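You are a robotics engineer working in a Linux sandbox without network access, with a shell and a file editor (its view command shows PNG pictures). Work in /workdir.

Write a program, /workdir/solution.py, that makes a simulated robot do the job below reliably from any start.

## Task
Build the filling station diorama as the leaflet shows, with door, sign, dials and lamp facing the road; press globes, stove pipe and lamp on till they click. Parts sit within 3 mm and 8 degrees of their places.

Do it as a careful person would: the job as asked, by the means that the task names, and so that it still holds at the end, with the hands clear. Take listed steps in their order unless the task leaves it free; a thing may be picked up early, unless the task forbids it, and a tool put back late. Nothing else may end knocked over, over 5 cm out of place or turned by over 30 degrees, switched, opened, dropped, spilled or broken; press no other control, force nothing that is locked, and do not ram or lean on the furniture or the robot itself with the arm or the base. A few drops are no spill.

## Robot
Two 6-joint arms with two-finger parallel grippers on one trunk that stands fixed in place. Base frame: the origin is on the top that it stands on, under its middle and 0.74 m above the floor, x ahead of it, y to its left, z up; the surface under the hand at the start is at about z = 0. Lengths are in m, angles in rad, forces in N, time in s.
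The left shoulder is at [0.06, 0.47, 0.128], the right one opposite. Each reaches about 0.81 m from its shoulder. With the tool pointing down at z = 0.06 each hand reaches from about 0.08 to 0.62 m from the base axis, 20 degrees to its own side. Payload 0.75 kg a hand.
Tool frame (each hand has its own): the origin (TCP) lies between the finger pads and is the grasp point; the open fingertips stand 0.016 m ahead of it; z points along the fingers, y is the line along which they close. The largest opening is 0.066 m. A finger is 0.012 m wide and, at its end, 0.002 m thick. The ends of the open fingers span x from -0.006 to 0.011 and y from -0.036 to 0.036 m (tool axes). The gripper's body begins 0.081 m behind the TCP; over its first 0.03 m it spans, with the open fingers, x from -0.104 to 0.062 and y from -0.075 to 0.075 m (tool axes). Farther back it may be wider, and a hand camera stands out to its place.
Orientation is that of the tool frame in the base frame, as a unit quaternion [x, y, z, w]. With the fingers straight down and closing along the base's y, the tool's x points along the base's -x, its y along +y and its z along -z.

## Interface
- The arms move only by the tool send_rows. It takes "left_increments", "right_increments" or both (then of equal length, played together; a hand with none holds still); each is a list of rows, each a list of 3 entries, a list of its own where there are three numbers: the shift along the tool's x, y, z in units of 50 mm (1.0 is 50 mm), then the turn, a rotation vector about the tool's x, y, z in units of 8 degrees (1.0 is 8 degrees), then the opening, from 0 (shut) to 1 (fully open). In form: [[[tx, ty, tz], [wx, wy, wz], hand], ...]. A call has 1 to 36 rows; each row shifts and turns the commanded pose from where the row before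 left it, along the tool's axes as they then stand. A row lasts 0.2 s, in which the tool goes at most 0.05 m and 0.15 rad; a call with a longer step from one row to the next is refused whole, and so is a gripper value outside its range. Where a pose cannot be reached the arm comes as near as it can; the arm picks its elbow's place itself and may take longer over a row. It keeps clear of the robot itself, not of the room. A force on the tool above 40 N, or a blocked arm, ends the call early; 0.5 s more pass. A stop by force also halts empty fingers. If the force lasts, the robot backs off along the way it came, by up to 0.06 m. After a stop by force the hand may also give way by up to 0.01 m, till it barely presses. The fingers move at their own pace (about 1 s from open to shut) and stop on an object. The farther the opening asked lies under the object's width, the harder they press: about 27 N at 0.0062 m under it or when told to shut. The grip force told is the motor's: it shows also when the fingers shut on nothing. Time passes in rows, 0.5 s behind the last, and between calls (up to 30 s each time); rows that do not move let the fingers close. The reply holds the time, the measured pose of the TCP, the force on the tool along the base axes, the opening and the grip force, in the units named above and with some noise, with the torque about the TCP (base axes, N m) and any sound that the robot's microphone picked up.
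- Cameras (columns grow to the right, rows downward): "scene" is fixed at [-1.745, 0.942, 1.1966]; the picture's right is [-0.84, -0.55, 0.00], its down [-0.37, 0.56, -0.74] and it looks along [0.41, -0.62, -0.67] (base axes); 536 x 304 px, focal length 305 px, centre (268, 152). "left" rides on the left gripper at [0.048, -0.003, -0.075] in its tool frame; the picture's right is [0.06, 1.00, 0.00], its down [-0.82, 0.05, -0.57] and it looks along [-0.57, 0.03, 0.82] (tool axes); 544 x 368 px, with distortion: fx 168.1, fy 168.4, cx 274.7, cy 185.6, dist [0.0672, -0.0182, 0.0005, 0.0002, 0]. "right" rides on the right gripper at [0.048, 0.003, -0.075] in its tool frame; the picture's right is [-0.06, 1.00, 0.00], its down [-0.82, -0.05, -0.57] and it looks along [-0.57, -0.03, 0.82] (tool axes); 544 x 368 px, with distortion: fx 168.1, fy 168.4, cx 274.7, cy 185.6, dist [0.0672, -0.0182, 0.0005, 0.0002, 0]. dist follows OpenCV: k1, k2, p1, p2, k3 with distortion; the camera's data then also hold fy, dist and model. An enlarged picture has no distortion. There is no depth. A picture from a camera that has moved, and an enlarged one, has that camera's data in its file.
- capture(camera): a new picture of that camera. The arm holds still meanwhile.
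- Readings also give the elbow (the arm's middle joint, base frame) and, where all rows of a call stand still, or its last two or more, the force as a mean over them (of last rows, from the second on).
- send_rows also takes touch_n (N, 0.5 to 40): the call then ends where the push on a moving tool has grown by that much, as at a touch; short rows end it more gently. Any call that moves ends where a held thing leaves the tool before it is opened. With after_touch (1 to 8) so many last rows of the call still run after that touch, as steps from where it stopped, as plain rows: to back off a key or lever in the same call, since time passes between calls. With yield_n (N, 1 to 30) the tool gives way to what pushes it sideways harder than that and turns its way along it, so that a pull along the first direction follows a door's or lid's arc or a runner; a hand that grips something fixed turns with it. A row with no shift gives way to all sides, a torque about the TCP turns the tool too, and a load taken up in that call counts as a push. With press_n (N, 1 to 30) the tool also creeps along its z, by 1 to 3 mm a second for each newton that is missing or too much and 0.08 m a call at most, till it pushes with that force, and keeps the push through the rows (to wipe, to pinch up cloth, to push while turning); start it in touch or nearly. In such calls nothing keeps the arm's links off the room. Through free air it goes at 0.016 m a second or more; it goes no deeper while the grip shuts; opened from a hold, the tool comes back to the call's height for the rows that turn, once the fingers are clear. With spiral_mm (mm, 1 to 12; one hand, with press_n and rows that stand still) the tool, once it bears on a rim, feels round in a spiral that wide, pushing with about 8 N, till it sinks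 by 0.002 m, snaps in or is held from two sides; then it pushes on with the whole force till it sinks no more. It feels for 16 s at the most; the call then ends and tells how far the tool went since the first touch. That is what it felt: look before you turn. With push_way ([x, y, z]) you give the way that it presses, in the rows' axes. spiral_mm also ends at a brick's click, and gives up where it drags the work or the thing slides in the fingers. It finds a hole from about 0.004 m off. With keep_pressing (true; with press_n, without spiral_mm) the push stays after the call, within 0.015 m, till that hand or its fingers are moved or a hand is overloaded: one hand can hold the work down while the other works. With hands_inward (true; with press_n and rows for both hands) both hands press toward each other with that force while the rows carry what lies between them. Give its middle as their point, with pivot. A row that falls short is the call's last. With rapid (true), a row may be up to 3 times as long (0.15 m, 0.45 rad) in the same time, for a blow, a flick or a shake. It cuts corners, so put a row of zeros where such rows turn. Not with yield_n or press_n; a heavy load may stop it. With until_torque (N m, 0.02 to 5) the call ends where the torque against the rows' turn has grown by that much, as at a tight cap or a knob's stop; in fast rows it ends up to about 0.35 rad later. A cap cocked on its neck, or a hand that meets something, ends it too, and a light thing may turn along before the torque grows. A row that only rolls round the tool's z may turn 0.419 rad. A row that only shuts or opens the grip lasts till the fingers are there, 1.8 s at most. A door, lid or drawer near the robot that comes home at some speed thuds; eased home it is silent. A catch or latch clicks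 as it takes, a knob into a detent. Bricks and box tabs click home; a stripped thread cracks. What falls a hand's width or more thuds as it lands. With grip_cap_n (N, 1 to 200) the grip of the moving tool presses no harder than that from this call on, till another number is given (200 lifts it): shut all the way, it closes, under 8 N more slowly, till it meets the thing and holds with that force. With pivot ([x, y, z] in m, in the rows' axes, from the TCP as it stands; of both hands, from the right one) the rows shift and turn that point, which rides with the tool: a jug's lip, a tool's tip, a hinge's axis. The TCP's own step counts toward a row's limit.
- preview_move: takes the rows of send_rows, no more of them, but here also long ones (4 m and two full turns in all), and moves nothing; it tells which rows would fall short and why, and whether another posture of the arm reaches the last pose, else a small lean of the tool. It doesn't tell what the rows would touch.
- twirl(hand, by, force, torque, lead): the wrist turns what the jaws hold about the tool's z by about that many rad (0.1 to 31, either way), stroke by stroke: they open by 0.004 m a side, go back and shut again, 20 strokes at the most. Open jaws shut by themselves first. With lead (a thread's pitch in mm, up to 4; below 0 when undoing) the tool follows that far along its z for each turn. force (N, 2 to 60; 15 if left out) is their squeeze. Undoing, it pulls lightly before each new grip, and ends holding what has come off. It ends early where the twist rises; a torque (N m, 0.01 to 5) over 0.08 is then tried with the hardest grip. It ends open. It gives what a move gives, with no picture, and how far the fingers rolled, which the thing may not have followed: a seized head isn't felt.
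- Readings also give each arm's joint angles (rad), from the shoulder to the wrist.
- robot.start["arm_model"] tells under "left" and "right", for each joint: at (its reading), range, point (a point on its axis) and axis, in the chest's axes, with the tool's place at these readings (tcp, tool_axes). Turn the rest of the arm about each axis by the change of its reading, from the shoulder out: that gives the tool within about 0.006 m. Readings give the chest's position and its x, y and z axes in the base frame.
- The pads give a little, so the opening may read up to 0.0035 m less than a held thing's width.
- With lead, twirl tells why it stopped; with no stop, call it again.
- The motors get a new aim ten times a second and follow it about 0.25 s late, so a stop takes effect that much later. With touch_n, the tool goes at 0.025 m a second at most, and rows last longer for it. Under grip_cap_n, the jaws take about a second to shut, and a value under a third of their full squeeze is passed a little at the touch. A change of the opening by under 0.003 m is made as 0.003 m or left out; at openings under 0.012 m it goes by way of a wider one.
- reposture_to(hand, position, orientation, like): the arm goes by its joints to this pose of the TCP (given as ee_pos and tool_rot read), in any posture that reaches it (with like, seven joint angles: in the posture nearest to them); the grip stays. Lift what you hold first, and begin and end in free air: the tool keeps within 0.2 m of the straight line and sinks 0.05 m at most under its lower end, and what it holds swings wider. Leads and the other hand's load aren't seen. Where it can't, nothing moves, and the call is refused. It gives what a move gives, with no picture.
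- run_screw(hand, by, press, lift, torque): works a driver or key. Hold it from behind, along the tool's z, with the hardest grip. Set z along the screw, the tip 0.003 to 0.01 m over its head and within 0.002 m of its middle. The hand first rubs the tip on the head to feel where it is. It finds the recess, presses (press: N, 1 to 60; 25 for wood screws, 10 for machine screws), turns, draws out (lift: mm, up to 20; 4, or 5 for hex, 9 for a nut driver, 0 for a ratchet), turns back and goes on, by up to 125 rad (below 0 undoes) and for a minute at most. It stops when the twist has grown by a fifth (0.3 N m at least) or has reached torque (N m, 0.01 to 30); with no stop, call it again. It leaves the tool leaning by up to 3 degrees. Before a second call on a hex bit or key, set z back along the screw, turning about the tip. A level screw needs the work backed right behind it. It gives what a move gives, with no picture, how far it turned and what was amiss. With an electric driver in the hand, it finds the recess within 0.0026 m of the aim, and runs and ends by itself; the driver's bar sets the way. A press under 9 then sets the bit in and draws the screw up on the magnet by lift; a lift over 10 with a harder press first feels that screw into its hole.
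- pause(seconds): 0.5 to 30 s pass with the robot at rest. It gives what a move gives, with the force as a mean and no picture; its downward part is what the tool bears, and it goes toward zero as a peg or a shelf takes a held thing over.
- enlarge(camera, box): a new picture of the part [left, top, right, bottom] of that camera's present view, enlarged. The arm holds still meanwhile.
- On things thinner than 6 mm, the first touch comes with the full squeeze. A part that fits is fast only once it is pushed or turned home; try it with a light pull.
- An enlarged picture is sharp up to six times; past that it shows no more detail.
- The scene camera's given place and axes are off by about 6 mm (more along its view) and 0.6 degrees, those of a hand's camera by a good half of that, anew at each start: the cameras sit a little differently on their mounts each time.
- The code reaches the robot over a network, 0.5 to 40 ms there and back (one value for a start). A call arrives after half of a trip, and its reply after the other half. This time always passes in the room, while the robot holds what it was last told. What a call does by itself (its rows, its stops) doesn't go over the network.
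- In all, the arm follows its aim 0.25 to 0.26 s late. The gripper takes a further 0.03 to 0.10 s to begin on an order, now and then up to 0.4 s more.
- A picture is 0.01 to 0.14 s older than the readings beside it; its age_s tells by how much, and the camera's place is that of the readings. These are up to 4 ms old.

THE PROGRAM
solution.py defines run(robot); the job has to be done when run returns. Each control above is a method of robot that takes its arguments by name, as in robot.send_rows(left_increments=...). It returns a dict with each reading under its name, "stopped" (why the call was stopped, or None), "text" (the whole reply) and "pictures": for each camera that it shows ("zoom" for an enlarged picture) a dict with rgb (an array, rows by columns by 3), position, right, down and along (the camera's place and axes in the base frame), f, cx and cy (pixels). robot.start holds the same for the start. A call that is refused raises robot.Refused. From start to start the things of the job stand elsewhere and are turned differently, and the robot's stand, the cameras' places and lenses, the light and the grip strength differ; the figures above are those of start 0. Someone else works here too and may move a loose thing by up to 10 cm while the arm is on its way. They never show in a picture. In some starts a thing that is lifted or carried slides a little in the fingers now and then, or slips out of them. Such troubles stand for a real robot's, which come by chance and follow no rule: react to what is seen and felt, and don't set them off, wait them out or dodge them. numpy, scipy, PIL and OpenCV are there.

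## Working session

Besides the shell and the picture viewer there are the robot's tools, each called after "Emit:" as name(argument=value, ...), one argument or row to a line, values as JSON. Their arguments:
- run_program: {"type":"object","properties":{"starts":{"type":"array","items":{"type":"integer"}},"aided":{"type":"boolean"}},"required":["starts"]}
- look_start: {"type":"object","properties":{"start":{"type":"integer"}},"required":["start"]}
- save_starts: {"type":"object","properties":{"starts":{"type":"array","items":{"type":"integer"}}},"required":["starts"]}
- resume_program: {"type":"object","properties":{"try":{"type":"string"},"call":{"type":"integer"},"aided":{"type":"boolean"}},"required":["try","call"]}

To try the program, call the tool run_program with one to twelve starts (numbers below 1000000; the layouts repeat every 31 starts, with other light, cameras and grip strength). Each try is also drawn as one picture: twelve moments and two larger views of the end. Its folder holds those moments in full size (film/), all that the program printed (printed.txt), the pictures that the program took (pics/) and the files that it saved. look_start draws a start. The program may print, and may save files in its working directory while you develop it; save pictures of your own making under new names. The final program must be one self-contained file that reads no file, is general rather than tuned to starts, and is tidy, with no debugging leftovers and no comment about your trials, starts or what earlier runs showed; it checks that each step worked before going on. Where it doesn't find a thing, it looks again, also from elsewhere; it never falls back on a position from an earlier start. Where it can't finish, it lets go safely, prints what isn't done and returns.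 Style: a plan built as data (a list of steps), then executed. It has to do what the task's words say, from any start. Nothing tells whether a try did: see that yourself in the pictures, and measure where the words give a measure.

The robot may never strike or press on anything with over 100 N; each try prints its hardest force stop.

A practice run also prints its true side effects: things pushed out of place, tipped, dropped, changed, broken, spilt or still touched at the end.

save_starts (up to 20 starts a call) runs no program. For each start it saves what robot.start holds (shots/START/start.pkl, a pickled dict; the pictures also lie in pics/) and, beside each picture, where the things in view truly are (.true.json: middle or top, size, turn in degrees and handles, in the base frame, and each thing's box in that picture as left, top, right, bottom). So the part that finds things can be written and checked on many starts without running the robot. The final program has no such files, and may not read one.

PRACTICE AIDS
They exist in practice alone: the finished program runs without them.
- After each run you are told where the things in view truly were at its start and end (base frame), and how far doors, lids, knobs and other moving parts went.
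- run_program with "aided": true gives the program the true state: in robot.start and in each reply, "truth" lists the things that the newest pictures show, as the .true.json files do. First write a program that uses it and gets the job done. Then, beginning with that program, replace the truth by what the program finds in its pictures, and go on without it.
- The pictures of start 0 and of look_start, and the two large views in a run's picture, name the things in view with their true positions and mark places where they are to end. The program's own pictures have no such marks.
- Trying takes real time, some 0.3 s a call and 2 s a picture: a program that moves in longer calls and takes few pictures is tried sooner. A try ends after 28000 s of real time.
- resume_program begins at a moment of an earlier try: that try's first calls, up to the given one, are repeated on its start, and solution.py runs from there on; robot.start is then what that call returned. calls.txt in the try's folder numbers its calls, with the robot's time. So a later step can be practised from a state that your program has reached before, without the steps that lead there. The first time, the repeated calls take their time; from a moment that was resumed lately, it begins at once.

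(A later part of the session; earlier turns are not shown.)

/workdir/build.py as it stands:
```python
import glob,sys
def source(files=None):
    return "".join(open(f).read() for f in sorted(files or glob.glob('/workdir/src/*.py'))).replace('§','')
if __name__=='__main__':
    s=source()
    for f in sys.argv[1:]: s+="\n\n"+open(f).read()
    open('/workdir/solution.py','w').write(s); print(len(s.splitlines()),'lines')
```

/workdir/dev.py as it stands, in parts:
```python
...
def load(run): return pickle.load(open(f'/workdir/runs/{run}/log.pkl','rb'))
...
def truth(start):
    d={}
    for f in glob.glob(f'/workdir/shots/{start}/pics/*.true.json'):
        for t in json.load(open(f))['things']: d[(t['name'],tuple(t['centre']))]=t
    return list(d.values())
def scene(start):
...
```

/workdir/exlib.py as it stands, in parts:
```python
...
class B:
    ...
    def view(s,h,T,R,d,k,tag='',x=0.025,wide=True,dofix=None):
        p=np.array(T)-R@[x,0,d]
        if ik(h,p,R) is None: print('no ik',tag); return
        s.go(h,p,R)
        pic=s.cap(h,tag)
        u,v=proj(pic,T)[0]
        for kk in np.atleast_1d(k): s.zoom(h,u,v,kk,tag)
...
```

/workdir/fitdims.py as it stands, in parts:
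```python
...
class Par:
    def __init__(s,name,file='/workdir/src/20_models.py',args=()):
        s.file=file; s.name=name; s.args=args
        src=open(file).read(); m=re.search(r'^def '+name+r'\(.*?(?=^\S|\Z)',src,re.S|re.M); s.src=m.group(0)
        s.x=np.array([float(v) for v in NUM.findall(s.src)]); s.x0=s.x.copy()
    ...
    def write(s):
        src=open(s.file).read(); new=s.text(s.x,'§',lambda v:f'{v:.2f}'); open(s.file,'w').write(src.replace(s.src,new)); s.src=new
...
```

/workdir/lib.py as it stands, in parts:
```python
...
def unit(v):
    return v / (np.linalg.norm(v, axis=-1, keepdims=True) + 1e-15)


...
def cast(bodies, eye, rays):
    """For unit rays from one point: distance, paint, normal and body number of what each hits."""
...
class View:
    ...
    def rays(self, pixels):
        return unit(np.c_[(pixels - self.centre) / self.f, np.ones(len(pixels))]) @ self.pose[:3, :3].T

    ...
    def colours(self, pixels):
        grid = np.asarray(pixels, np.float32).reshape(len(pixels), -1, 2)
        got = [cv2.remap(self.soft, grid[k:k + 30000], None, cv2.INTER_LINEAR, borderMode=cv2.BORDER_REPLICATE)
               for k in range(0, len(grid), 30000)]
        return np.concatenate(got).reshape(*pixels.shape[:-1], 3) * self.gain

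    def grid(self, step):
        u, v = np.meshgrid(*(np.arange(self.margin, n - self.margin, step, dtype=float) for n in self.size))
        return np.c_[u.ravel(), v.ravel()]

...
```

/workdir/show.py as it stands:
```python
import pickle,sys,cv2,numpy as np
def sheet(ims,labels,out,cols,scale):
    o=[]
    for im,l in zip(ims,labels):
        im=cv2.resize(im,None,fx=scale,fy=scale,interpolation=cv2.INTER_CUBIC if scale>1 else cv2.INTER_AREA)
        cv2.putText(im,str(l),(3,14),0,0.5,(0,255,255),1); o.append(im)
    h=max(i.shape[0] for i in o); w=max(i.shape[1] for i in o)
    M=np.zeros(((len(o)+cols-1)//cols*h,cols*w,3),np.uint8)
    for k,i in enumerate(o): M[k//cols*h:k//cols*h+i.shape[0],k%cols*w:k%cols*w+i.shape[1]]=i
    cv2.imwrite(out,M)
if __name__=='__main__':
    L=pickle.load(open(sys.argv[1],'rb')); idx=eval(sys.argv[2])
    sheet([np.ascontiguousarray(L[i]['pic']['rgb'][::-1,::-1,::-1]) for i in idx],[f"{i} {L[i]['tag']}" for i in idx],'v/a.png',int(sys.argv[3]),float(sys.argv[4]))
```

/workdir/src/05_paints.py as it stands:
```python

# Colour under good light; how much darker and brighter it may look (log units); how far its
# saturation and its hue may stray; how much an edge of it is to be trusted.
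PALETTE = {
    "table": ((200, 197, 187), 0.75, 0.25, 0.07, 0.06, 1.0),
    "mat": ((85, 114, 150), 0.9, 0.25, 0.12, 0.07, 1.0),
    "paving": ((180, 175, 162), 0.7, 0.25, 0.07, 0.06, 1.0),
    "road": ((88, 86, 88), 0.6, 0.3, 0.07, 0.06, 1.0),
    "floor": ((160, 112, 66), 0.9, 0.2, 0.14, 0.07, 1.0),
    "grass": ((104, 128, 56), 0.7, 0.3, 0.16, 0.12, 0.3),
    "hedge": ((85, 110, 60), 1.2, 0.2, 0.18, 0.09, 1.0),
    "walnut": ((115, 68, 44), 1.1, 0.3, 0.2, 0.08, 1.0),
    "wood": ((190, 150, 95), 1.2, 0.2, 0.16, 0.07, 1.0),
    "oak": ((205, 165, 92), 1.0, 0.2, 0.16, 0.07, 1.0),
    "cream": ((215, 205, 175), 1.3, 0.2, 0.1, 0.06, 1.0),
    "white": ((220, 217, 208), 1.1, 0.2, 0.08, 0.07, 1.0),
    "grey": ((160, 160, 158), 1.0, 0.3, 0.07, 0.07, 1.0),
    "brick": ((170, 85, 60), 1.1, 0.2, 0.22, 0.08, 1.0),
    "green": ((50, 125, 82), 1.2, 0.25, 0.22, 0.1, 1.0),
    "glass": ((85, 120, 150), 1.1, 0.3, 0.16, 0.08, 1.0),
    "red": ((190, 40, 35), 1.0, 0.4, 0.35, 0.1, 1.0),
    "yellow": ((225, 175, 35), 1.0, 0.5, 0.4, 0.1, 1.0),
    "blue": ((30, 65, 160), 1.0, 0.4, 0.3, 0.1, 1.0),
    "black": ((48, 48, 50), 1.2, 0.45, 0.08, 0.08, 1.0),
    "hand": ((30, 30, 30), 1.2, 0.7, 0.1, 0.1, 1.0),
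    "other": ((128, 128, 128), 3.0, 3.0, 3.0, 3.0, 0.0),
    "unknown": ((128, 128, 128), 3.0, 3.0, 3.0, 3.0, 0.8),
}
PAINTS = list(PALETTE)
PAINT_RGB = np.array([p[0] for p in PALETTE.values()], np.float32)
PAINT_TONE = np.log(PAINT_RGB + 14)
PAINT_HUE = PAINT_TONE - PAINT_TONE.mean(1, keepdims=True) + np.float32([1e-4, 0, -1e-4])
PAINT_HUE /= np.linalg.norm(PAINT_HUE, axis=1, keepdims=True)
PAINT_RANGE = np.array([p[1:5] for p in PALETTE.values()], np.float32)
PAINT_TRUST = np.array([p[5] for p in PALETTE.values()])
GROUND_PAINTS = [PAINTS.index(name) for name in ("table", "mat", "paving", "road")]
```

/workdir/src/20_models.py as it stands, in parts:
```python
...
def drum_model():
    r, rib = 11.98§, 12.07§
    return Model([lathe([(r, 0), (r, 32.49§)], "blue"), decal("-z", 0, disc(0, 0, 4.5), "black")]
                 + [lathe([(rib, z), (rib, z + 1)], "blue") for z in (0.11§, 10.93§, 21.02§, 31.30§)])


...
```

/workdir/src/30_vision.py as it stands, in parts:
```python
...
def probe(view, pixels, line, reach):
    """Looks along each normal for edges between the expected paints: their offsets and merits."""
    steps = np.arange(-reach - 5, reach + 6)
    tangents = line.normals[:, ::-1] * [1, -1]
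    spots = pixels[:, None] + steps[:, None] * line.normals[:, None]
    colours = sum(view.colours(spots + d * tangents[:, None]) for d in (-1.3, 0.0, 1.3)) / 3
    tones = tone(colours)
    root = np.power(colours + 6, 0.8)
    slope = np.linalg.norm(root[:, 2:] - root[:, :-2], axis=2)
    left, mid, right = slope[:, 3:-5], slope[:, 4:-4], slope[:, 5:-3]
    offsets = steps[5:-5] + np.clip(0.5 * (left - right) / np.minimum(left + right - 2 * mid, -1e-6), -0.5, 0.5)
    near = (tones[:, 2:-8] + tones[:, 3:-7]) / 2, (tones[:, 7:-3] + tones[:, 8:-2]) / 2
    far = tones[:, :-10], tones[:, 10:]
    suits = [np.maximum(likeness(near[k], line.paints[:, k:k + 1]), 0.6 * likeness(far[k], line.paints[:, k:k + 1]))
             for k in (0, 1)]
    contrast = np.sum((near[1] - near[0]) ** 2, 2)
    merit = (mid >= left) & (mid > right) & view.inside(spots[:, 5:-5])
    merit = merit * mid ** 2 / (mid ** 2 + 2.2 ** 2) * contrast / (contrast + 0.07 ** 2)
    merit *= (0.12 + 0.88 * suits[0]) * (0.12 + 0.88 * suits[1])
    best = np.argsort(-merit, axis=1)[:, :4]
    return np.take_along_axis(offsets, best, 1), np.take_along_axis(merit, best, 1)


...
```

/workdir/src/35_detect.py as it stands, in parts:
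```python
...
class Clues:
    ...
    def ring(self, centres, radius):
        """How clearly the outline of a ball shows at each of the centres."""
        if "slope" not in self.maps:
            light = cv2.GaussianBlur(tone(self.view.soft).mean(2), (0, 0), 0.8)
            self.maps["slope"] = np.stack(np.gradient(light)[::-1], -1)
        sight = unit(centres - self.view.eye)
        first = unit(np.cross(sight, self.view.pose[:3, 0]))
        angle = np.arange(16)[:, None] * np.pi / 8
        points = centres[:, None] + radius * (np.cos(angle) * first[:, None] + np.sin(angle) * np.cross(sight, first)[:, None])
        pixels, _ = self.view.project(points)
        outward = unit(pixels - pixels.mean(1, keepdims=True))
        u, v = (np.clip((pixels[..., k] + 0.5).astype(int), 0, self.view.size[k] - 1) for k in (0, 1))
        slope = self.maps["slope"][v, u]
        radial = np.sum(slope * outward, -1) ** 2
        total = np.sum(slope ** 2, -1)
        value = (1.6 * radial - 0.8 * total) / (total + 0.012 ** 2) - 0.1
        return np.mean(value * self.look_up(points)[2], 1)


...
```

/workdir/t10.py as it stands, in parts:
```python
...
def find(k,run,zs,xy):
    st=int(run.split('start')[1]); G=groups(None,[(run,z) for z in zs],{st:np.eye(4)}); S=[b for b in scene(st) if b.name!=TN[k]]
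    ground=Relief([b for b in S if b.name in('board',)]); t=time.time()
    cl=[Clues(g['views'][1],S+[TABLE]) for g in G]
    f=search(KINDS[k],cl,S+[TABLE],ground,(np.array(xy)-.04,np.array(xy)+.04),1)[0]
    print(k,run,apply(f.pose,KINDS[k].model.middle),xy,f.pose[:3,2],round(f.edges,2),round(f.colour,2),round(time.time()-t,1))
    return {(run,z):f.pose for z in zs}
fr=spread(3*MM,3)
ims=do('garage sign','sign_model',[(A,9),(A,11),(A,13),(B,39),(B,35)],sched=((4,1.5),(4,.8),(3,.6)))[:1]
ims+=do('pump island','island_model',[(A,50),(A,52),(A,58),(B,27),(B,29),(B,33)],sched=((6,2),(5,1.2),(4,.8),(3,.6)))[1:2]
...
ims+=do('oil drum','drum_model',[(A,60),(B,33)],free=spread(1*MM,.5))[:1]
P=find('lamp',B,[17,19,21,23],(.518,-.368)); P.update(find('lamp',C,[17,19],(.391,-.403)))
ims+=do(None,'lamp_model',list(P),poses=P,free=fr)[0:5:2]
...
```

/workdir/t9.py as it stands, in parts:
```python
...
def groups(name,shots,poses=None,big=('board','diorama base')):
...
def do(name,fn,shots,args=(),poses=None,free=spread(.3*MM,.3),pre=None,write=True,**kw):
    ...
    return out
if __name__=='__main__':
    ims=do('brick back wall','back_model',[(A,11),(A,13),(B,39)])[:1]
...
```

View /workdir/v/a.png

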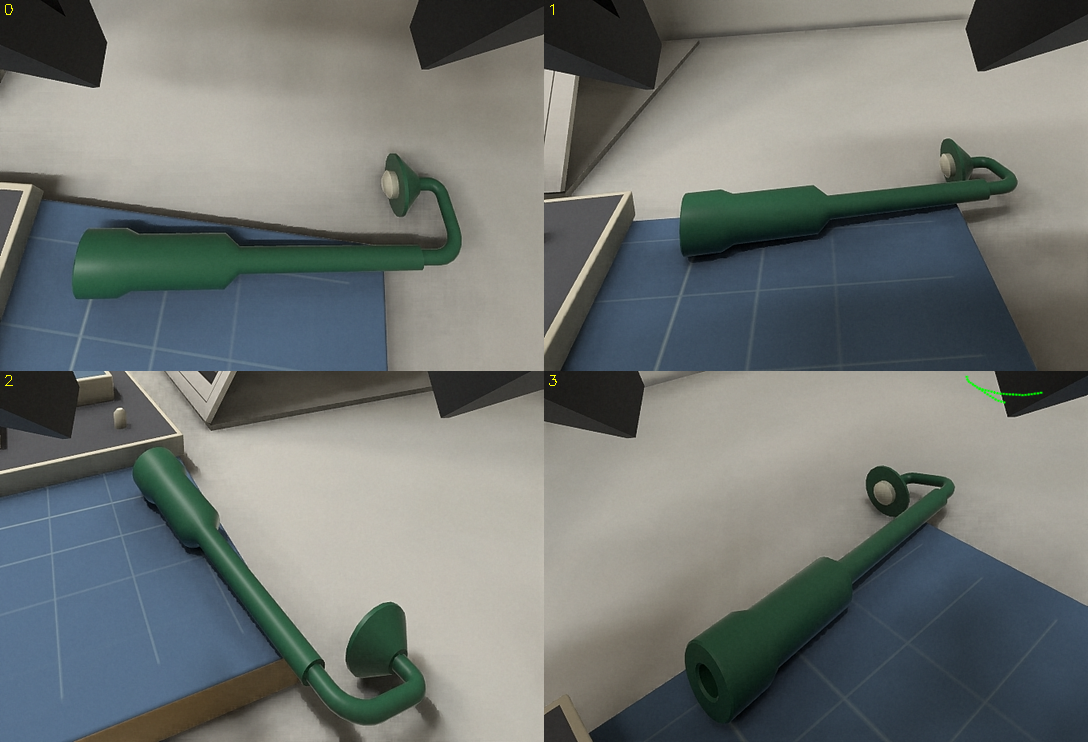

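```bash
cd /workdir; cat t7.py | head -60; python - <<'E'
import pickle
D=pickle.load(open('/workdir/v/loc.pkl','rb')); print(len(D)); print(sorted(D)); print(D[sorted(D)[0]])
E
python - <<'E'
import sys; sys.path.insert(0,'/workdir')
from dev import *
for t in truth(17): print(t)
s=pickle.load(open('shots/3/start.pkl','rb')); print(s.keys()); print({k:[kk for kk in v] for k,v in s['pictures'].items()})
E
```

```text
from dev import *
out={}
for run,st in(('007_start17',17),('009_start17',17),('009_start1',1),('009_start2',2)):
    L=load(run); S=scene(st); cam={}; last={}
    big=[b for b in S if b.name in('board','diorama base','flat roof','brick back wall','brick side wall')]; rest=[b for b in S if b not in big]+[TABLE]
    for i,e in enumerate(L):
        h=e['h']; T=tp(e['o'],h)
        if 'dist' in e['pic']:
            if h not in cam: cam[h]=calib([e['pic']],e['o'],h)[0]
            v=View(e['pic']); best=None
            for T1 in [T]+([T@last[h]] if h in last else []):
                v.pose=T1@cam[h]; v.hand=hand_bodies(T1,e['o'][h+'_finger_gap'])
                for cov in(spread(7*MM,2.5),spread(3*MM,1)):
                    f=localise([v],big,rest,cov); v.hand=hand_bodies(v.pose@inv(cam[h]),e['o'][h+'_finger_gap'])
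                    v.balance(S+[TABLE])
                if best is None or f.support>best[0].support: best=f,v.pose.copy()
            f,P=best; true=P@inv(cam[h]); last[h]=inv(T)@true
            print(run,i,h,e['tag'],round(f.support,2),f.count,(gap(true,T,T[:3,3])*np.r_[[1000]*3,[57.3]*3]).round(1),(np.sqrt(np.diag(f.cov))*np.r_[[1000]*3,[57.3]*3]).round(1))
        out[run,i]=dict(pose=P,true=true,read=T,cov=f.cov,support=f.support,h=h,q=e['o'][h+'_joint angles'],gap=e['o'][h+'_finger_gap'],wide='dist' in e['pic'])
pickle.dump(out,open('v/loc.pkl','wb'))
136
[('007_start17', 0), ('007_start17', 1), ('007_start17', 2), ('007_start17', 3), ('007_start17', 4), ('007_start17', 5), ('007_start17', 6), ('007_start17', 7), ('007_start17', 8), ('007_start17', 9), ('007_start17', 10), ('007_start17', 11), ('007_start17', 12), ('007_start17', 13), ('007_start17', 14), ('007_start17', 15), ('007_start17', 16), ('007_start17', 17), ('007_start17', 18), ('007_start17', 19), ('007_start17', 20), ('007_start17', 21), ('007_start17', 22), ('007_start17', 23), ('007_start17', 24), ('007_start17', 25), ('007_start17', 26), ('007_start17', 27), ('007_start17', 28), ('007_start17', 29), ('007_start17', 30), ('007_start17', 31), ('007_start17', 32), ('007_start17', 33), ('007_start17', 34), ('007_start17', 35), ('007_start17', 36), ('007_start17', 37), ('007_start17', 38), ('007_start17', 39), ('007_start17', 40), ('007_start17', 41), ('007_start17', 42), ('007_start17', 43), ('007_start17', 44), ('007_start17', 45), ('007_start17', 46), ('007_start17', 47), ('007_start17', 48), ('007_start17', 49), ('007_start17', 50), ('007_start17', 51), ('007_start17', 52), ('007_start17', 53), ('007_start17', 54), ('007_start17', 55), ('007_start17', 56), ('007_start17', 57), ('007_start17', 58), ('007_start17',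 59), ('007_start17', 60), ('007_start17', 61), ('007_start17', 62), ('007_start17', 63), ('009_start1', 0), ('009_start1', 1), ('009_start1', 2), ('009_start1', 3), ('009_start1', 4), ('009_start1', 5), ('009_start1', 6), ('009_start1', 7), ('009_start1', 8), ('009_start1', 9), ('009_start1', 10), ('009_start1', 11), ('009_start1', 12), ('009_start1', 13), ('009_start1', 14), ('009_start1', 15), ('009_start1', 16), ('009_start1', 17), ('009_start1', 18), ('009_start1', 19), ('009_start1', 20), ('009_start1', 21), ('009_start17', 0), ('009_start17', 1), ('009_start17', 2), ('009_start17', 3), ('009_start17', 4), ('009_start17', 5), ('009_start17', 6), ('009_start17', 7), ('009_start17', 8), ('009_start17', 9), ('009_start17', 10), ('009_start17', 11), ('009_start17', 12), ('009_start17', 13), ('009_start17', 14), ('009_start17', 15), ('009_start17', 16), ('009_start17', 17), ('009_start17', 18), ('009_start17', 19), ('009_start17', 20), ('009_start17', 21), ('009_start17', 22), ('009_start17', 23), ('009_start17', 24), ('009_start17', 25), ('009_start17', 26), ('009_start17', 27), ('009_start17', 28), ('009_start17', 29), ('009_start17', 30), ('009_start17', 31), ('009_start17', 32), ('009_start17', 33), ('009_start17', 34), ('009_start17', 35), ('009_start17', 36), ('009_start17', 37), ('009_start17', 38), ('009_start17', 39), ('009_start17', 40), ('009_start17', 41), ('009_start17', 42), ('009_start17', 43), ('009_start2', 0), ('009_start2', 1), ('009_start2', 2), ('009_start2', 3), ('009_start2', 4), ('009_start2', 5)]
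{'pose': array([[ 0.68190664,  0.43775298,  0.58598264,  0.37277614],
       [ 0.72960968, -0.46371593, -0.50263034,  0.0992055 ],
       [ 0.05170156,  0.77028557, -0.63559978,  0.22035278],
       [ 0.        ,  0.        ,  0.        ,  1.        ]]), 'true': array([[-0.65305762,  0.72128271,  0.23079645,  0.42186585],
       [ 0.70964205,  0.68925571, -0.1460641 ,  0.05721644],
       [-0.26443128,  0.06839459, -0.96197624,  0.16043624],
       [ 0.        ,  0.        ,  0.        ,  1.        ]]), 'read': array([[-0.68743405,  0.70237525,  0.18467115,  0.4207    ],
       [ 0.67699552,  0.71179763, -0.18713951,  0.0601    ],
       [-0.26289064, -0.00362453, -0.96481883,  0.161     ],
       [ 0.        ,  0.        ,  0.        ,  1.        ]]), 'cov': array([[ 1.19148452e-07, -1.12078860e-08,  4.26536569e-09,
         8.94651046e-08,  5.28872048e-07, -9.72964516e-08],
       [-1.12078860e-08,  1.31632061e-07, -9.77535100e-08,
        -6.50688377e-07, -2.60060987e-07, -3.11531730e-07],
       [ 4.26536569e-09, -9.77535100e-08,  1.24384637e-07,
         5.31626677e-07,  2.18693974e-07,  3.05330300e-07],
       [ 8.94651046e-08, -6.50688377e-07,  5.31626677e-07,
         3.60515155e-06,  1.43208315e-06,  1.37250577e-06],
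       [ 5.28872048e-07, -2.60060987e-07,  2.18693974e-07,
         1.43208315e-06,  3.04520936e-06,  5.09197020e-07],
       [-9.72964516e-08, -3.11531730e-07,  3.05330300e-07,
         1.37250577e-06,  5.09197020e-07,  1.86228761e-06]]), 'support': 0.4557767789912616, 'h': 'left', 'q': [0.857, 0.492, 0.0, 1.115, -0.017, 1.272, 0.082], 'gap': 0.066, 'wide': True}
{'name': 'shop counter', 'centre': [0.248, 0.279, 0.024], 'size': [0.046, 0.02, 0.03], 'yaw': -108.0, 'tilt': 0, 'foot_top_z': [0.009, 0.039], 'box': [384, 54, 428, 84]}
{'name': 'brick back wall', 'centre': [0.477, 0.311, 0.047], 'size': [0.089, 0.005, 0.076], 'yaw': -90.0, 'tilt': 0, 'foot_top_z': [0.009, 0.085]}
{'name': 'brick side wall', 'centre': [0.405, 0.336, 0.047], 'size': [0.051, 0.005, 0.076], 'yaw': -90.0, 'tilt': 0, 'foot_top_z': [0.009, 0.085], 'box': [375, 155, 424, 177]}
{'name': 'brick side wall', 'centre': [0.333, 0.336, 0.047], 'size': [0.051, 0.005, 0.076], 'yaw': -90.0, 'tilt': 0, 'foot_top_z': [0.009, 0.085], 'box': [390, 121, 451, 141]}
{'name': 'shop front', 'centre': [0.345, 0.216, 0.047], 'size': [0.089, 0.005, 0.076], 'yaw': 0.0, 'tilt': 0, 'foot_top_z': [0.009, 0.085], 'box': [333, 103, 369, 157]}
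{'name': 'flat roof', 'centre': [0.473, -0.238, 0.02], 'size': [0.12, 0.082, 0.022], 'yaw': -87.0, 'tilt': 0, 'foot_top_z': [0.009, 0.031], 'box': [82, 161, 122, 168]}
{'name': 'garage sign', 'centre': [0.477, 0.201, 0.024], 'size': [0.072, 0.005, 0.03], 'yaw': -90.0, 'tilt': 0, 'foot_top_z': [0.009, 0.039], 'box': [304, 180, 336, 190]}
{'name': 'pump island', 'centre': [0.36, -0.254, 0.019], 'size': [0.11, 0.03, 0.02], 'yaw': 86.0, 'tilt': 0, 'foot_top_z': [0.009, 0.029], 'box': [40, 114, 124, 139]}
{'name': 'red petrol pump', 'centre': [0.222, -0.204, 0.04], 'size': [0.022, 0.017, 0.061], 'yaw': 117.0, 'tilt': 0, 'foot_top_z': [0.009, 0.07], 'box': [11, 4, 74, 38]}
{'name': 'yellow petrol pump', 'centre': [0.307, -0.242, 0.04], 'size': [0.022, 0.017, 0.061], 'yaw': -128.0, 'tilt': 0, 'foot_top_z': [0.009, 0.07], 'box': [30, 84, 82, 110]}
{'name': 'oil drum', 'centre': [0.344, -0.354, 0.025], 'size': [0.023, 0.023, 0.032], 'yaw': 160.0, 'tilt': 0, 'foot_top_z': [0.009, 0.041], 'box': [-13, 107, 27, 129]}
{'name': 'picket fence', 'centre': [0.247, 0.196, 0.029], 'size': [0.076, 0.005, 0.04], 'yaw': -90.0, 'tilt': 0, 'foot_top_z': [0.009, 0.049], 'box': [324, 61, 384, 72]}
{'name': 'stove pipe', 'centre': [0.218, -0.409, 0.008], 'size': [0.017, 0.017, 0.037], 'yaw': -96.0, 'tilt': 89, 'foot_top_z': [-0.001, 0.017]}
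{'name': 'pump globe', 'centre': [0.433, 0.212, 0.018], 'size': [0.02, 0.02, 0.027], 'yaw': -105.0, 'tilt': 80, 'foot_top_z': [0.006, 0.031], 'box': [323, 163, 330, 175]}
{'name': 'pump globe', 'centre': [0.343, 0.16, 0.018], 'size': [0.02, 0.02, 0.027], 'yaw': 121.0, 'tilt': 80, 'foot_top_z': [0.006, 0.031], 'box': [308, 120, 320, 136]}
{'name': 'diorama base', 'centre': [0.375, -0.009, 0.059], 'size': [0.28, 0.18, 0.099], 'yaw': -90.0, 'tilt': 0, 'foot_top_z': [0.009, 0.108], 'box': [123, 81, 305, 201]}
dict_keys(['stopped', 'text', 'time', 'left_ee_pos', 'left_tool_rot', 'left_wrist_force', 'left_torque', 'left_finger_gap', 'left_grasp_force', 'left_joint angles', 'left_elbow', 'right_ee_pos', 'right_tool_rot', 'right_wrist_force', 'right_torque', 'right_finger_gap', 'right_grasp_force', 'right_joint angles', 'right_elbow', 'chest position', 'chest axes', 'pictures', 'arm_model'])
{'scene': ['position', 'right', 'down', 'along', 'f', 'cx', 'cy', 'age_s', 'rgb'], 'right': ['position', 'right', 'down', 'along', 'f', 'cx', 'cy', 'fy', 'dist', 'model', 'age_s', 'rgb'], 'left': ['position', 'right', 'down', 'along', 'f', 'cx', 'cy', 'fy', 'dist', 'model', 'age_s', 'rgb']}
```

```bash
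cd /workdir; cat > pal.py <<'E'
from t9 import *
from collections import defaultdict
def samples(v,bodies,out,step=3):
    px=v.grid(step); n=len(np.unique(px[:,0]))
    d,p,nm,o=cast(bodies+v.hand,v.eye,v.rays(px)); P=p.reshape(-1,n).astype(np.float32)
    k=np.ones((3,3)); ok=(cv2.erode(P,k)==cv2.dilate(P,k)).ravel()&(p>=0)
    c=v.colours(px)
    for a in np.unique(p[ok]):
        s=c[ok&(p==a)]; out[PAINTS[a]].append(s[np.random.permutation(len(s))[:150]])
def report(out):
    for k in PAINTS:
        if k not in out or k in('other',): continue
        c=np.concatenate(out[k]); m=c.mean(1); rel=c/(m[:,None]+1e-3); top=m>np.percentile(m,40)
        r0=np.median(rel[top],0); ref=np.percentile(m,80); ax=unit(r0-1); d=rel-r0; al=d@ax; ac=d@np.cross(ax,np.ones(3)/3**.5)
        lv=np.log((m+1)/ref); pc=lambda x:np.percentile(x,[3,16,50,84,97]).round(2)
        print(f'{k:7s}',len(c),(r0*ref).round(),'old',PALETTE[k][0],'lv',pc(lv),'along',pc(al),'across',pc(ac), 'dark al',np.median(al[m<np.percentile(m,20)]).round(2))
if __name__=='__main__':
    out=defaultdict(list)
    for (run,z),d in D.items():
        if d['wide'] or d['support']<.3: continue
        g=groups(None,[(run,z)],{int(run.split('start')[1]):np.eye(4)})[0]
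        samples(g['views'][1],scene(int(run.split('start')[1]))+[TABLE],out)
    report(out)
    for z in (17,19,21,23):
        g=groups(None,[(B,z)],{17:np.eye(4)})[0]; v=g['views'][1]; c=v.colours(v.grid(2)); s=c[(c[:,1]>c[:,0]*1.25)&(c[:,1]>c[:,2]*1.1)]
        out2={'green':[s]}; report(out2)
E
python pal.py
```

```text
table   7472 [216. 215. 207.] old (200, 197, 187) lv [-1.32 -0.52 -0.12  0.02  0.18] along [-0.08 -0.05  0.    0.03  0.09] across [-0.04 -0.02  0.    0.01  0.03] dark al 0.03
mat     7848 [ 99. 128. 163.] old (85, 114, 150) lv [-0.62 -0.29 -0.11  0.03  0.15] along [-0.1  -0.04 -0.01  0.05  0.07] across [-0.01 -0.01  0.    0.01  0.02] dark al -0.02
paving  2566 [199. 198. 188.] old (180, 175, 162) lv [-0.41 -0.21 -0.09  0.02  0.1 ] along [-0.08 -0.04  0.01  0.03  0.05] across [-0.04 -0.03  0.    0.01  0.02] dark al 0.03
road    2059 [105. 106. 110.] old (88, 86, 88) lv [-0.46 -0.22 -0.11  0.04  0.16] along [-0.06 -0.03 -0.    0.04  0.06] across [-0.02 -0.01 -0.    0.01  0.03] dark al -0.03
floor   1739 [152. 117.  82.] old (160, 112, 66) lv [-0.36 -0.2  -0.08  0.03  0.12] along [-0.1  -0.03  0.01  0.04  0.05] across [-0.02 -0.    0.    0.01  0.01] dark al 0.03
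grass   1819 [121. 140.  77.] old (104, 128, 56) lv [-0.48 -0.28 -0.08  0.03  0.2 ] along [-0.06 -0.03  0.01  0.05  0.08] across [-0.05 -0.03 -0.    0.03  0.07] dark al 0.03
hedge   998 [62. 72. 45.] old (85, 110, 60) lv [-0.98 -0.58 -0.2   0.19  0.51] along [-0.09 -0.05  0.01  0.08  0.15] across [-0.05 -0.02  0.    0.01  0.04] dark al 0.08
walnut  2431 [60. 46. 39.] old (115, 68, 44) lv [-0.67 -0.52 -0.3   0.24  0.69] along [-0.34 -0.2  -0.03  0.18  0.32] across [-0.09 -0.05  0.01  0.05  0.07] dark al -0.1
wood    2450 [120. 105.  80.] old (190, 150, 95) lv [-0.93 -0.59 -0.29  0.06  0.31] along [-0.18 -0.06  0.    0.1   0.23] across [-0.02 -0.01  0.    0.02  0.04] dark al 0.03
oak     490 [224. 199. 141.] old (205, 165, 92) lv [-0.48 -0.25 -0.14  0.01  0.02] along [-0.02 -0.01  0.06  0.08  0.13] across [-0.   -0.    0.    0.01  0.04] dark al 0.08
cream   3524 [141. 135. 117.] old (215, 205, 175) lv [-0.88 -0.58 -0.21  0.05  0.37] along [-0.16 -0.09  0.    0.07  0.11] across [-0.04 -0.02 -0.    0.01  0.02] dark al 0.02
white   2788 [203. 206. 199.] old (220, 217, 208) lv [-1.42 -0.9  -0.42  0.05  0.22] along [-0.1  -0.04  0.    0.05  0.1 ] across [-0.08 -0.04 -0.    0.04  0.08] dark al -0.02
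grey    387 [141. 146. 145.] old (160, 160, 158) lv [-1.19 -0.94 -0.73  0.03  0.15] along [-0.06 -0.01  0.01  0.05  0.06] across [-0.07 -0.05 -0.01  0.01  0.04] dark al 0.03
brick   1843 [134.  82.  63.] old (170, 85, 60) lv [-0.75 -0.45 -0.17  0.03  0.15] along [-0.21 -0.07  0.01  0.1   0.16] across [-0.02 -0.01 -0.    0.01  0.02] dark al 0.06
green   1708 [51. 89. 73.] old (50, 125, 82) lv [-1.18 -0.83 -0.5   0.1   0.48] along [-0.16 -0.07  0.04  0.12  0.18] across [-0.16 -0.08  0.02  0.1   0.16] dark al 0.12
glass   805 [101. 127. 152.] old (85, 120, 150) lv [-1.15 -1.04 -0.61  0.02  0.04] along [-0.09 -0.01  0.05  0.1   0.16] across [-0.04 -0.02 -0.01  0.    0.01] dark al 0.12
red     450 [168.  76.  73.] old (190, 40, 35) lv [-1.24 -1.04 -0.55  0.04  0.13] along [-1.04 -0.26  0.08  0.29  0.4 ] across [-0.06 -0.04  0.02  0.1   0.2 ] dark al 0.08
yellow  621 [223. 193.  83.] old (225, 175, 35) lv [-1.19 -0.8  -0.29  0.05  0.19] along [-0.41 -0.21  0.07  0.23  0.3 ] across [-0.02 -0.01  0.01  0.04  0.06] dark al 0.11
blue    317 [ 34.  60. 126.] old (30, 65, 160) lv [-0.5  -0.33 -0.12  0.09  0.31] along [-0.22 -0.06  0.03  0.21  0.26] across [-0.02 -0.01 -0.    0.01  0.02] dark al 0.17
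black   175 [73. 78. 83.] old (48, 48, 50) lv [-1.5  -1.32 -1.13  0.08  0.54] along [-0.1  -0.04  0.01  0.06  0.12] across [-0.07 -0.04 -0.    0.02  0.05] dark al 0.05
hand    6965 [49. 50. 49.] old (30, 30, 30) lv [-0.78 -0.45 -0.24  0.06  0.27] along [-0.14 -0.06  0.01  0.05  0.08] across [-0.09 -0.04  0.    0.03  0.06] dark al 0.03
green   4100 [ 61. 115.  85.] old (50, 125, 82) lv [-0.33 -0.22 -0.09  0.03  0.25] along [-0.25 -0.09 -0.    0.04  0.07] across [-0.09 -0.02  0.    0.03  0.06] dark al -0.03
green   2787 [ 66. 123.  91.] old (50, 125, 82) lv [-0.96 -0.62 -0.16  0.04  0.12] along [-0.2  -0.07  0.01  0.07  0.11] across [-0.2  -0.07 -0.01  0.02  0.06] dark al 0.08
green   3761 [ 63. 111.  84.] old (50, 125, 82) lv [-0.76 -0.53 -0.22  0.09  0.38] along [-0.22 -0.15  0.01  0.07  0.11] across [-0.12 -0.02  0.    0.04  0.07] dark al -0.03
green   3941 [56. 99. 73.] old (50, 125, 82) lv [-1.06 -0.65 -0.15  0.04  0.19] along [-0.17 -0.06  0.01  0.08  0.19] across [-0.16 -0.07 -0.    0.02  0.06] dark al 0.1
```

```bash
cd /workdir; python - <<'E'
import re
p=open('src/05_paints.py').read()
new='''

# Colour under good light; how much darker and brighter it may look (log units); how far its
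# saturation and its hue may stray; how much an edge of it is to be trusted.
PALETTE = {
    "table": ((205, 203, 195), 0.9, 0.25, 0.07, 0.05, 1.0),
    "mat": ((95, 124, 158), 0.7, 0.25, 0.09, 0.05, 1.0),
    "paving": ((190, 188, 178), 0.6, 0.25, 0.07, 0.05, 1.0),
    "road": ((100, 101, 104), 0.55, 0.25, 0.07, 0.05, 1.0),
    "floor": ((148, 113, 79), 0.7, 0.25, 0.1, 0.05, 1.0),
    "grass": ((116, 135, 73), 0.6, 0.3, 0.1, 0.08, 0.3),
    "hedge": ((80, 94, 58), 1.0, 0.3, 0.13, 0.06, 1.0),
    "walnut": ((90, 62, 46), 1.0, 0.35, 0.2, 0.07, 1.0),
    "wood": ((160, 136, 100), 1.1, 0.25, 0.15, 0.05, 1.0),
    "oak": ((215, 187, 128), 0.9, 0.2, 0.14, 0.05, 1.0),
    "cream": ((200, 191, 165), 1.2, 0.2, 0.1, 0.05, 1.0),
    "white": ((215, 215, 208), 1.2, 0.2, 0.08, 0.07, 1.0),
    "grey": ((150, 152, 152), 1.0, 0.3, 0.07, 0.06, 1.0),
    "brick": ((140, 84, 63), 0.9, 0.3, 0.16, 0.06, 1.0),
    "green": ((60, 115, 85), 1.1, 0.3, 0.15, 0.1, 1.0),
    "glass": ((101, 127, 152), 1.1, 0.25, 0.13, 0.06, 1.0),
    "red": ((180, 62, 58), 1.0, 0.35, 0.3, 0.1, 1.0),
    "yellow": ((223, 185, 70), 1.0, 0.3, 0.25, 0.08, 1.0),
    "blue": ((38, 66, 138), 0.9, 0.4, 0.22, 0.07, 1.0),
    "black": ((50, 52, 55), 1.0, 0.45, 0.08, 0.08, 1.0),
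    "hand": ((42, 42, 42), 1.0, 0.5, 0.1, 0.1, 1.0),
    "other": ((128, 128, 128), 3.0, 3.0, 3.0, 3.0, 0.0),
    "unknown": ((128, 128, 128), 3.0, 3.0, 3.0, 3.0, 0.8),
}
CHROMA = np.float32([[1, 0, -1], [-1, 2, -1]]).T / np.sqrt([2, 6], dtype=np.float32)


def tone(rgb):
    """A colour as its brightness (log units) and two chromaticities."""
    mean = rgb.mean(-1, keepdims=True)
    return np.concatenate([np.log(mean + 12), rgb @ CHROMA / (mean + 3)], -1)


PAINTS = list(PALETTE)
PAINT_RGB = np.array([p[0] for p in PALETTE.values()], np.float32)
PAINT_TONE = tone(PAINT_RGB)
PAINT_HUE = np.arctan2(PAINT_TONE[:, 2], PAINT_TONE[:, 1])
PAINT_RANGE = np.c_[[p[1:5] for p in PALETTE.values()], np.cos(PAINT_HUE), np.sin(PAINT_HUE)].astype(np.float32)
PAINT_TRUST = np.array([p[5] for p in PALETTE.values()])
GROUND_PAINTS = [PAINTS.index(name) for name in ("table", "mat", "paving", "road")]


def likeness(tones, paint):
    """How well colours (as tones) suit the paints, from 0 to 1; paint -1 suits everything fairly."""
    level, a, b = np.moveaxis(tones - PAINT_TONE[paint], -1, 0)
    dark, bright, fade, stray, cos, sin = np.moveaxis(PAINT_RANGE[paint], -1, 0)
    grain = 9 * np.exp(-2 * tones[..., 0])
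    over = np.maximum(np.maximum(level - bright, -dark - level), 0)
    misfit = (a * cos + b * sin) ** 2 / (fade ** 2 + grain) + (b * cos - a * sin) ** 2 / (stray ** 2 + grain)
    return np.where(paint < 0, 0.6, np.exp(-0.5 * (misfit + (over / 0.22) ** 2)))

'''
open('src/05_paints.py','w').write(new)
s=open('src/30_vision.py').read()
s=re.sub(r'def tone\(rgb\):.*?\n\n\n','',s,flags=re.S,count=1)
s=re.sub(r'def likeness\(.*?\n\n\n','',s,flags=re.S,count=1)
s=s.replace("contrast = np.sum((near[1] - near[0]) ** 2, 2)","contrast = (near[1] - near[0]) ** 2 @ np.float32([3, 1, 1])")
open('src/30_vision.py','w').write(s)
s=open('src/35_detect.py').read()
s=s.replace("tone(self.view.soft).mean(2)","tone(self.view.soft)[..., 0]")
open('src/35_detect.py','w').write(s)
s=open('src/20_models.py').read()
s=s.replace("r, rib = 11.98§, 12.07§","r, rib = 11.00§, 11.50§").replace("(r, 32.49§)","(r, 32.00§)").replace("(0.11§, 10.93§, 21.02§, 31.30§)","(0.10§, 10.30§, 20.60§, 31.00§)")
open('src/20_models.py','w').write(s)
s=open('t10.py').read()
a=s.index("ims=do('garage sign'"); b=s.index("P=find('lamp'")
s=s[:a]+"ims=[]\n"+s[b:]
open('t10.py','w').write(s)
E
python t10.py
```

```text
lamp 009_start17 [ 0.4987 -0.3636  0.0153] (0.518, -0.368) [ 0.17   -0.9817 -0.0852] 0.12 0.13 0.6
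lamp 009_start1 [ 0.3234 -0.3803  0.0174] (0.391, -0.403) [-0.9457  0.3224 -0.0404] 0.08 0.02 0.3
rms 3.378 found 0.65 3066
rms 2.361 found 0.6 3275
rms 1.812 found 0.6 3109
rms 1.374 found 0.56 3132
rms 1.009 found 0.52 3148
rms 0.793 found 0.47 3168
rms 0.672 found 0.43 3263
rms 0.645 found 0.43 3273
def lamp_model():
    foot, stem, pole, z0, z1, z2 = 8.12, 6.70, 3.20, 20.23±0.3, 41.53, 95.76±0.2
    reach, top, z3, z4 = -16.65, 104.20±0.3, 92.13±0.5, 88.54±0.2
    arm = [(0, 0, z2), (0, 0, 100.25±0.3), (0, -0.69, top), (0, -15.35±0.2, 101.56±0.3), (0, reach, 98.31±0.4), (0, reach, z3)]
    return Model([lathe([(foot, 0), (foot, 14.18±0.3), (stem, z0)], "green", crease=60),
                  lathe([(stem, z0), (stem, 39.97), (pole, z1)], "green", crease=60),
                  lathe([(pole, z1), (pole, z2)], "green", sides=16),
                  lathe([(7.66±0.5, z4), (8.48, 89.03±0.2), (0.55±1.5, z3)], "green", (0, reach, 0)),
                  lathe([(2.31, 85.50±0.2), (3.81, 86.85±0.2), (4.13, z4)], "white", (0, reach, 0), 12),
                  decal("-z", 0, disc(0, 0, 3.61), "black")]
                 + [rod(a, b, 2.0, "green") for a, b in zip(arm, arm[1:])])
pipe 009_start17 [ 0.2187 -0.4099  0.0096] (0.218, -0.409) [-0.9929  0.1148 -0.0314] 0.41 0.36 0.3
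pipe 009_start1 [ 0.2537 -0.3386  0.0174] (0.254, -0.338) [-0.1339 -0.991  -0.0085] 0.46 0.38 0.6
rms 2.575 found 0.83 2061
rms 1.651 found 0.82 2070
rms 1.208 found 0.81 1989
rms 0.908 found 0.79 1981
rms 0.754 found 0.75 1981
rms 0.654 found 0.72 1981
rms 0.572 found 0.7 1972
rms 0.55 found 0.7 1967
def pipe_model():
    socket, shaft, cap, z0, z1 = 7.48, 6.01, 8.53, 30.95, 12.21
    return Model([lathe([(socket, 0), (socket, 9.38), (shaft, z1)], "black", crease=60),
                  lathe([(shaft, z1), (shaft, z0)], "black"),
                  lathe([(cap, z0), (cap, 32.60), (1.03, 37.21)], "black")])
globe 007_start17 [0.3431 0.1608 0.0192] (0.343, 0.16) [0.84   0.5056 0.1968] 0.42 0.45 1.7
rms 2.283 found 0.85 2427
rms 1.833 found 0.84 2407
rms 1.534 found 0.84 2387
rms 1.204 found 0.82 2386
rms 0.92 found 0.77 2390
rms 0.803 found 0.72 2394
rms 0.701 found 0.67 2405
rms 0.669 found 0.67 2402
def globe_model():
    neck, z = 6.74, 7.91±0.2
    ball = [(neck, z), (9.02±0.2, 12.17±0.6), (10.08, 16.00±0.4), (9.51, 20.84±0.2), (6.71, 24.71), (2.45±0.6, 26.55±0.2), (0.3, 26.76)]
    return Model([lathe([(6.71, 0), (neck, z)], "white"), lathe(ball, "white", crease=80),
                  decal("-z", 0, disc(0, 0, 1.59±0.3), "black")])
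red pump 009_start1 [ 0.1801 -0.2561  0.0096] (0.181, -0.257) [-0.8615 -0.5076 -0.0085] 0.32 0.12 0.4
drum 009_start1 [ 0.2761 -0.4397  0.0131] (0.276, -0.438) [-0.049   0.9988 -0.007 ] 0.2 0.33 0.8
counter 009_start2 [0.1765 0.4    0.0096] (0.176, 0.4) [-0.1131  0.9926  0.0448] 0.44 0.43 0.3
globe 009_start1 [ 0.2023 -0.2378  0.0093] (0.2, -0.22) [-0.0096 -0.982   0.1888] 0.19 -0.13 0.6
```

```bash
cd /workdir; ls runs runs/008*; sed -n 1,60p runs/008*/printed.txt | cut -c1-200; cat exlib.py | head -70
```

```text
runs:
002_start1
004_start14
005_start14
006_start2
007_start17
008_start17
009_start1
009_start17
009_start2

runs/008_start17:
calls.txt
film
film.png
log.pkl
pics
printed.txt
solution.py
left cmd [0.25 0.35 0.25] err [ 0.4 -1.   0.2] [-0.57 -0.11  0.11] None [6.0, -4.8, 4.1]
right cmd [ 0.37  -0.09   0.175] err [-1.3 -0.6  6.1] [ 0.18 -0.17  0.05] None [0.4, 0.4, 4.2]
right cmd [ 0.37  -0.09   0.125] err [0.6 0.9 5.7] [ 0.09 -0.19 -0.12] None [0.1, 0.9, 3.6]
[ 0.8746  0.264   1.6085  0.0366  0.9216 -0.1023] [ 0.37  -0.09   0.125]
import numpy as np, json, pickle, cv2
from scipy.spatial.transform import Rotation as Ro
np.set_printoptions(precision=4,suppress=True,linewidth=200)
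DOWN=np.diag([-1.,1,-1])
def rz(a): return Ro.from_euler('z',a,degrees=True).as_matrix()
def ry(a): return Ro.from_euler('y',a,degrees=True).as_matrix()
def rx(a): return Ro.from_euler('x',a,degrees=True).as_matrix()
SH={'left':np.array([.06,.47,.128]),'right':np.array([.06,-.47,.128])}
def ik(h,p,R):
    w=np.array(p)-0.2*R[:,2]-SH[h]
    a=np.arctan2(w[1],w[0]); r=np.hypot(w[0],w[1]); d=np.hypot(r,w[2])
    L1=np.hypot(.05955,.3);L2=.3;b=np.arctan2(.05955,.3)
    c=(d*d-L1*L1-L2*L2)/(2*L1*L2)
    if c>np.cos(0.1) or c<-0.99: return None
    e=np.arccos(c)
    q2=np.arctan2(r,w[2])-np.arctan2(L2*np.sin(e),L1+L2*np.cos(e))-b; q4=e+b
    M=(rz(np.degrees(a))@ry(np.degrees(q2+q4))).T@R
    q5=np.arctan2(M[1,2],M[0,2]);q6=np.arccos(np.clip(M[2,2],-1,1));q7=np.arctan2(M[2,1],-M[2,0])
    q=np.array([a,q2,q4,q5,q6,q7])
    if q2>1.22 or q6>2.19 or abs(q7)>3.05 or abs(q5)>3.05: return None
    return q
def tool(az,tilt,roll=0):
    "fingers lean by tilt toward azimuth az; roll 0: camera on the side away from az"
    return rz(az)@ry(-tilt)@DOWN@rz(roll)
class B:
    def __init__(s,robot):
        s.r=robot; s.o=robot.start
        s.cmd={h:s.pose(h) for h in('left','right')}
        s.g={'left':1,'right':1}; s.log=[]
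    def pose(s,h): return np.array(s.o[h+'_ee_pos']),Ro.from_quat(s.o[h+'_tool_rot']).as_matrix()
    def go(s,h,p,R,g=None,step=0.03,quiet=False,**kw):
        p0,R0=s.cmd[h]; p=np.array(p,float)
        if g is not None: s.g[h]=g
        rv=Ro.from_matrix(R0.T@R).as_rotvec()
        n=int(max(1,np.ceil(np.linalg.norm(p-p0)/step),np.ceil(np.linalg.norm(rv)/0.12)))
        rows=[];Rk=R0
        for k in range(n):
            rows.append([list(Rk.T@(p-p0)/n/0.05),list(rv/n/np.radians(8)),s.g[h]])
            Rk=Rk@Ro.from_rotvec(rv/n).as_matrix()
        for i in range(0,n,36):
            s.o=s.r.send_rows(**{h+'_increments':rows[i:i+36]},**kw)
        s.cmd[h]=(p,R)
        q,Q=s.pose(h)
        if not quiet: print(h,'cmd',p,'err',np.round((q-p)*1000,1),np.round(Ro.from_matrix(Q@R.T).as_rotvec(degrees=True),2),s.o['stopped'],s.o[h+'_wrist_force'])
        if np.linalg.norm(q-p)>0.02 or s.o['stopped']:
            print(s.o['text']); s.cmd[h]=(q,Q)
    def rec(s,o,h,tag):
        pic=list(o['pictures'].values())[0]
        s.log.append(dict(tag=tag,h=h,pic=pic,truth=o.get('truth'),o={k:v for k,v in s.o.items() if k not in('pictures','truth','text')}))
        return pic
    def cap(s,h,tag=''): return s.rec(s.r.capture(camera=h),h,tag)
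    def zoom(s,h,u,v,k,tag=''):
        w=544/k/2; hh=368/k/2
        u=np.clip(u,w,544-w); v=np.clip(v,hh,368-hh)
        return s.rec(s.r.enlarge(camera=h,box=[int(u-w),int(v-hh),int(u+w),int(v+hh)]),h,tag)
    def save(s,n='log.pkl'): pickle.dump(s.log,open(n,'wb'))
    def view(s,h,T,R,d,k,tag='',x=0.025,wide=True,dofix=None):
        p=np.array(T)-R@[x,0,d]
        if ik(h,p,R) is None: print('no ik',tag); return
        s.go(h,p,R)
        pic=s.cap(h,tag)
        u,v=proj(pic,T)[0]
        for kk in np.atleast_1d(k): s.zoom(h,u,v,kk,tag)
def proj(pic,P):
    P=np.atleast_2d(P)-pic['position']
    c=np.stack([P@pic['right'],P@pic['down'],P@pic['along']],1)
    K=np.array([[pic['f'],0,pic['cx']],[0,pic.get('fy',pic['f']),pic['cy']],[0,0,1]])
    return cv2.projectPoints(c,np.zeros(3),np.zeros(3),K,np.array(pic.get('dist',[0.]*5),float))[0][:,0]
def fk(h,q):
    d=np.degrees(q)
```

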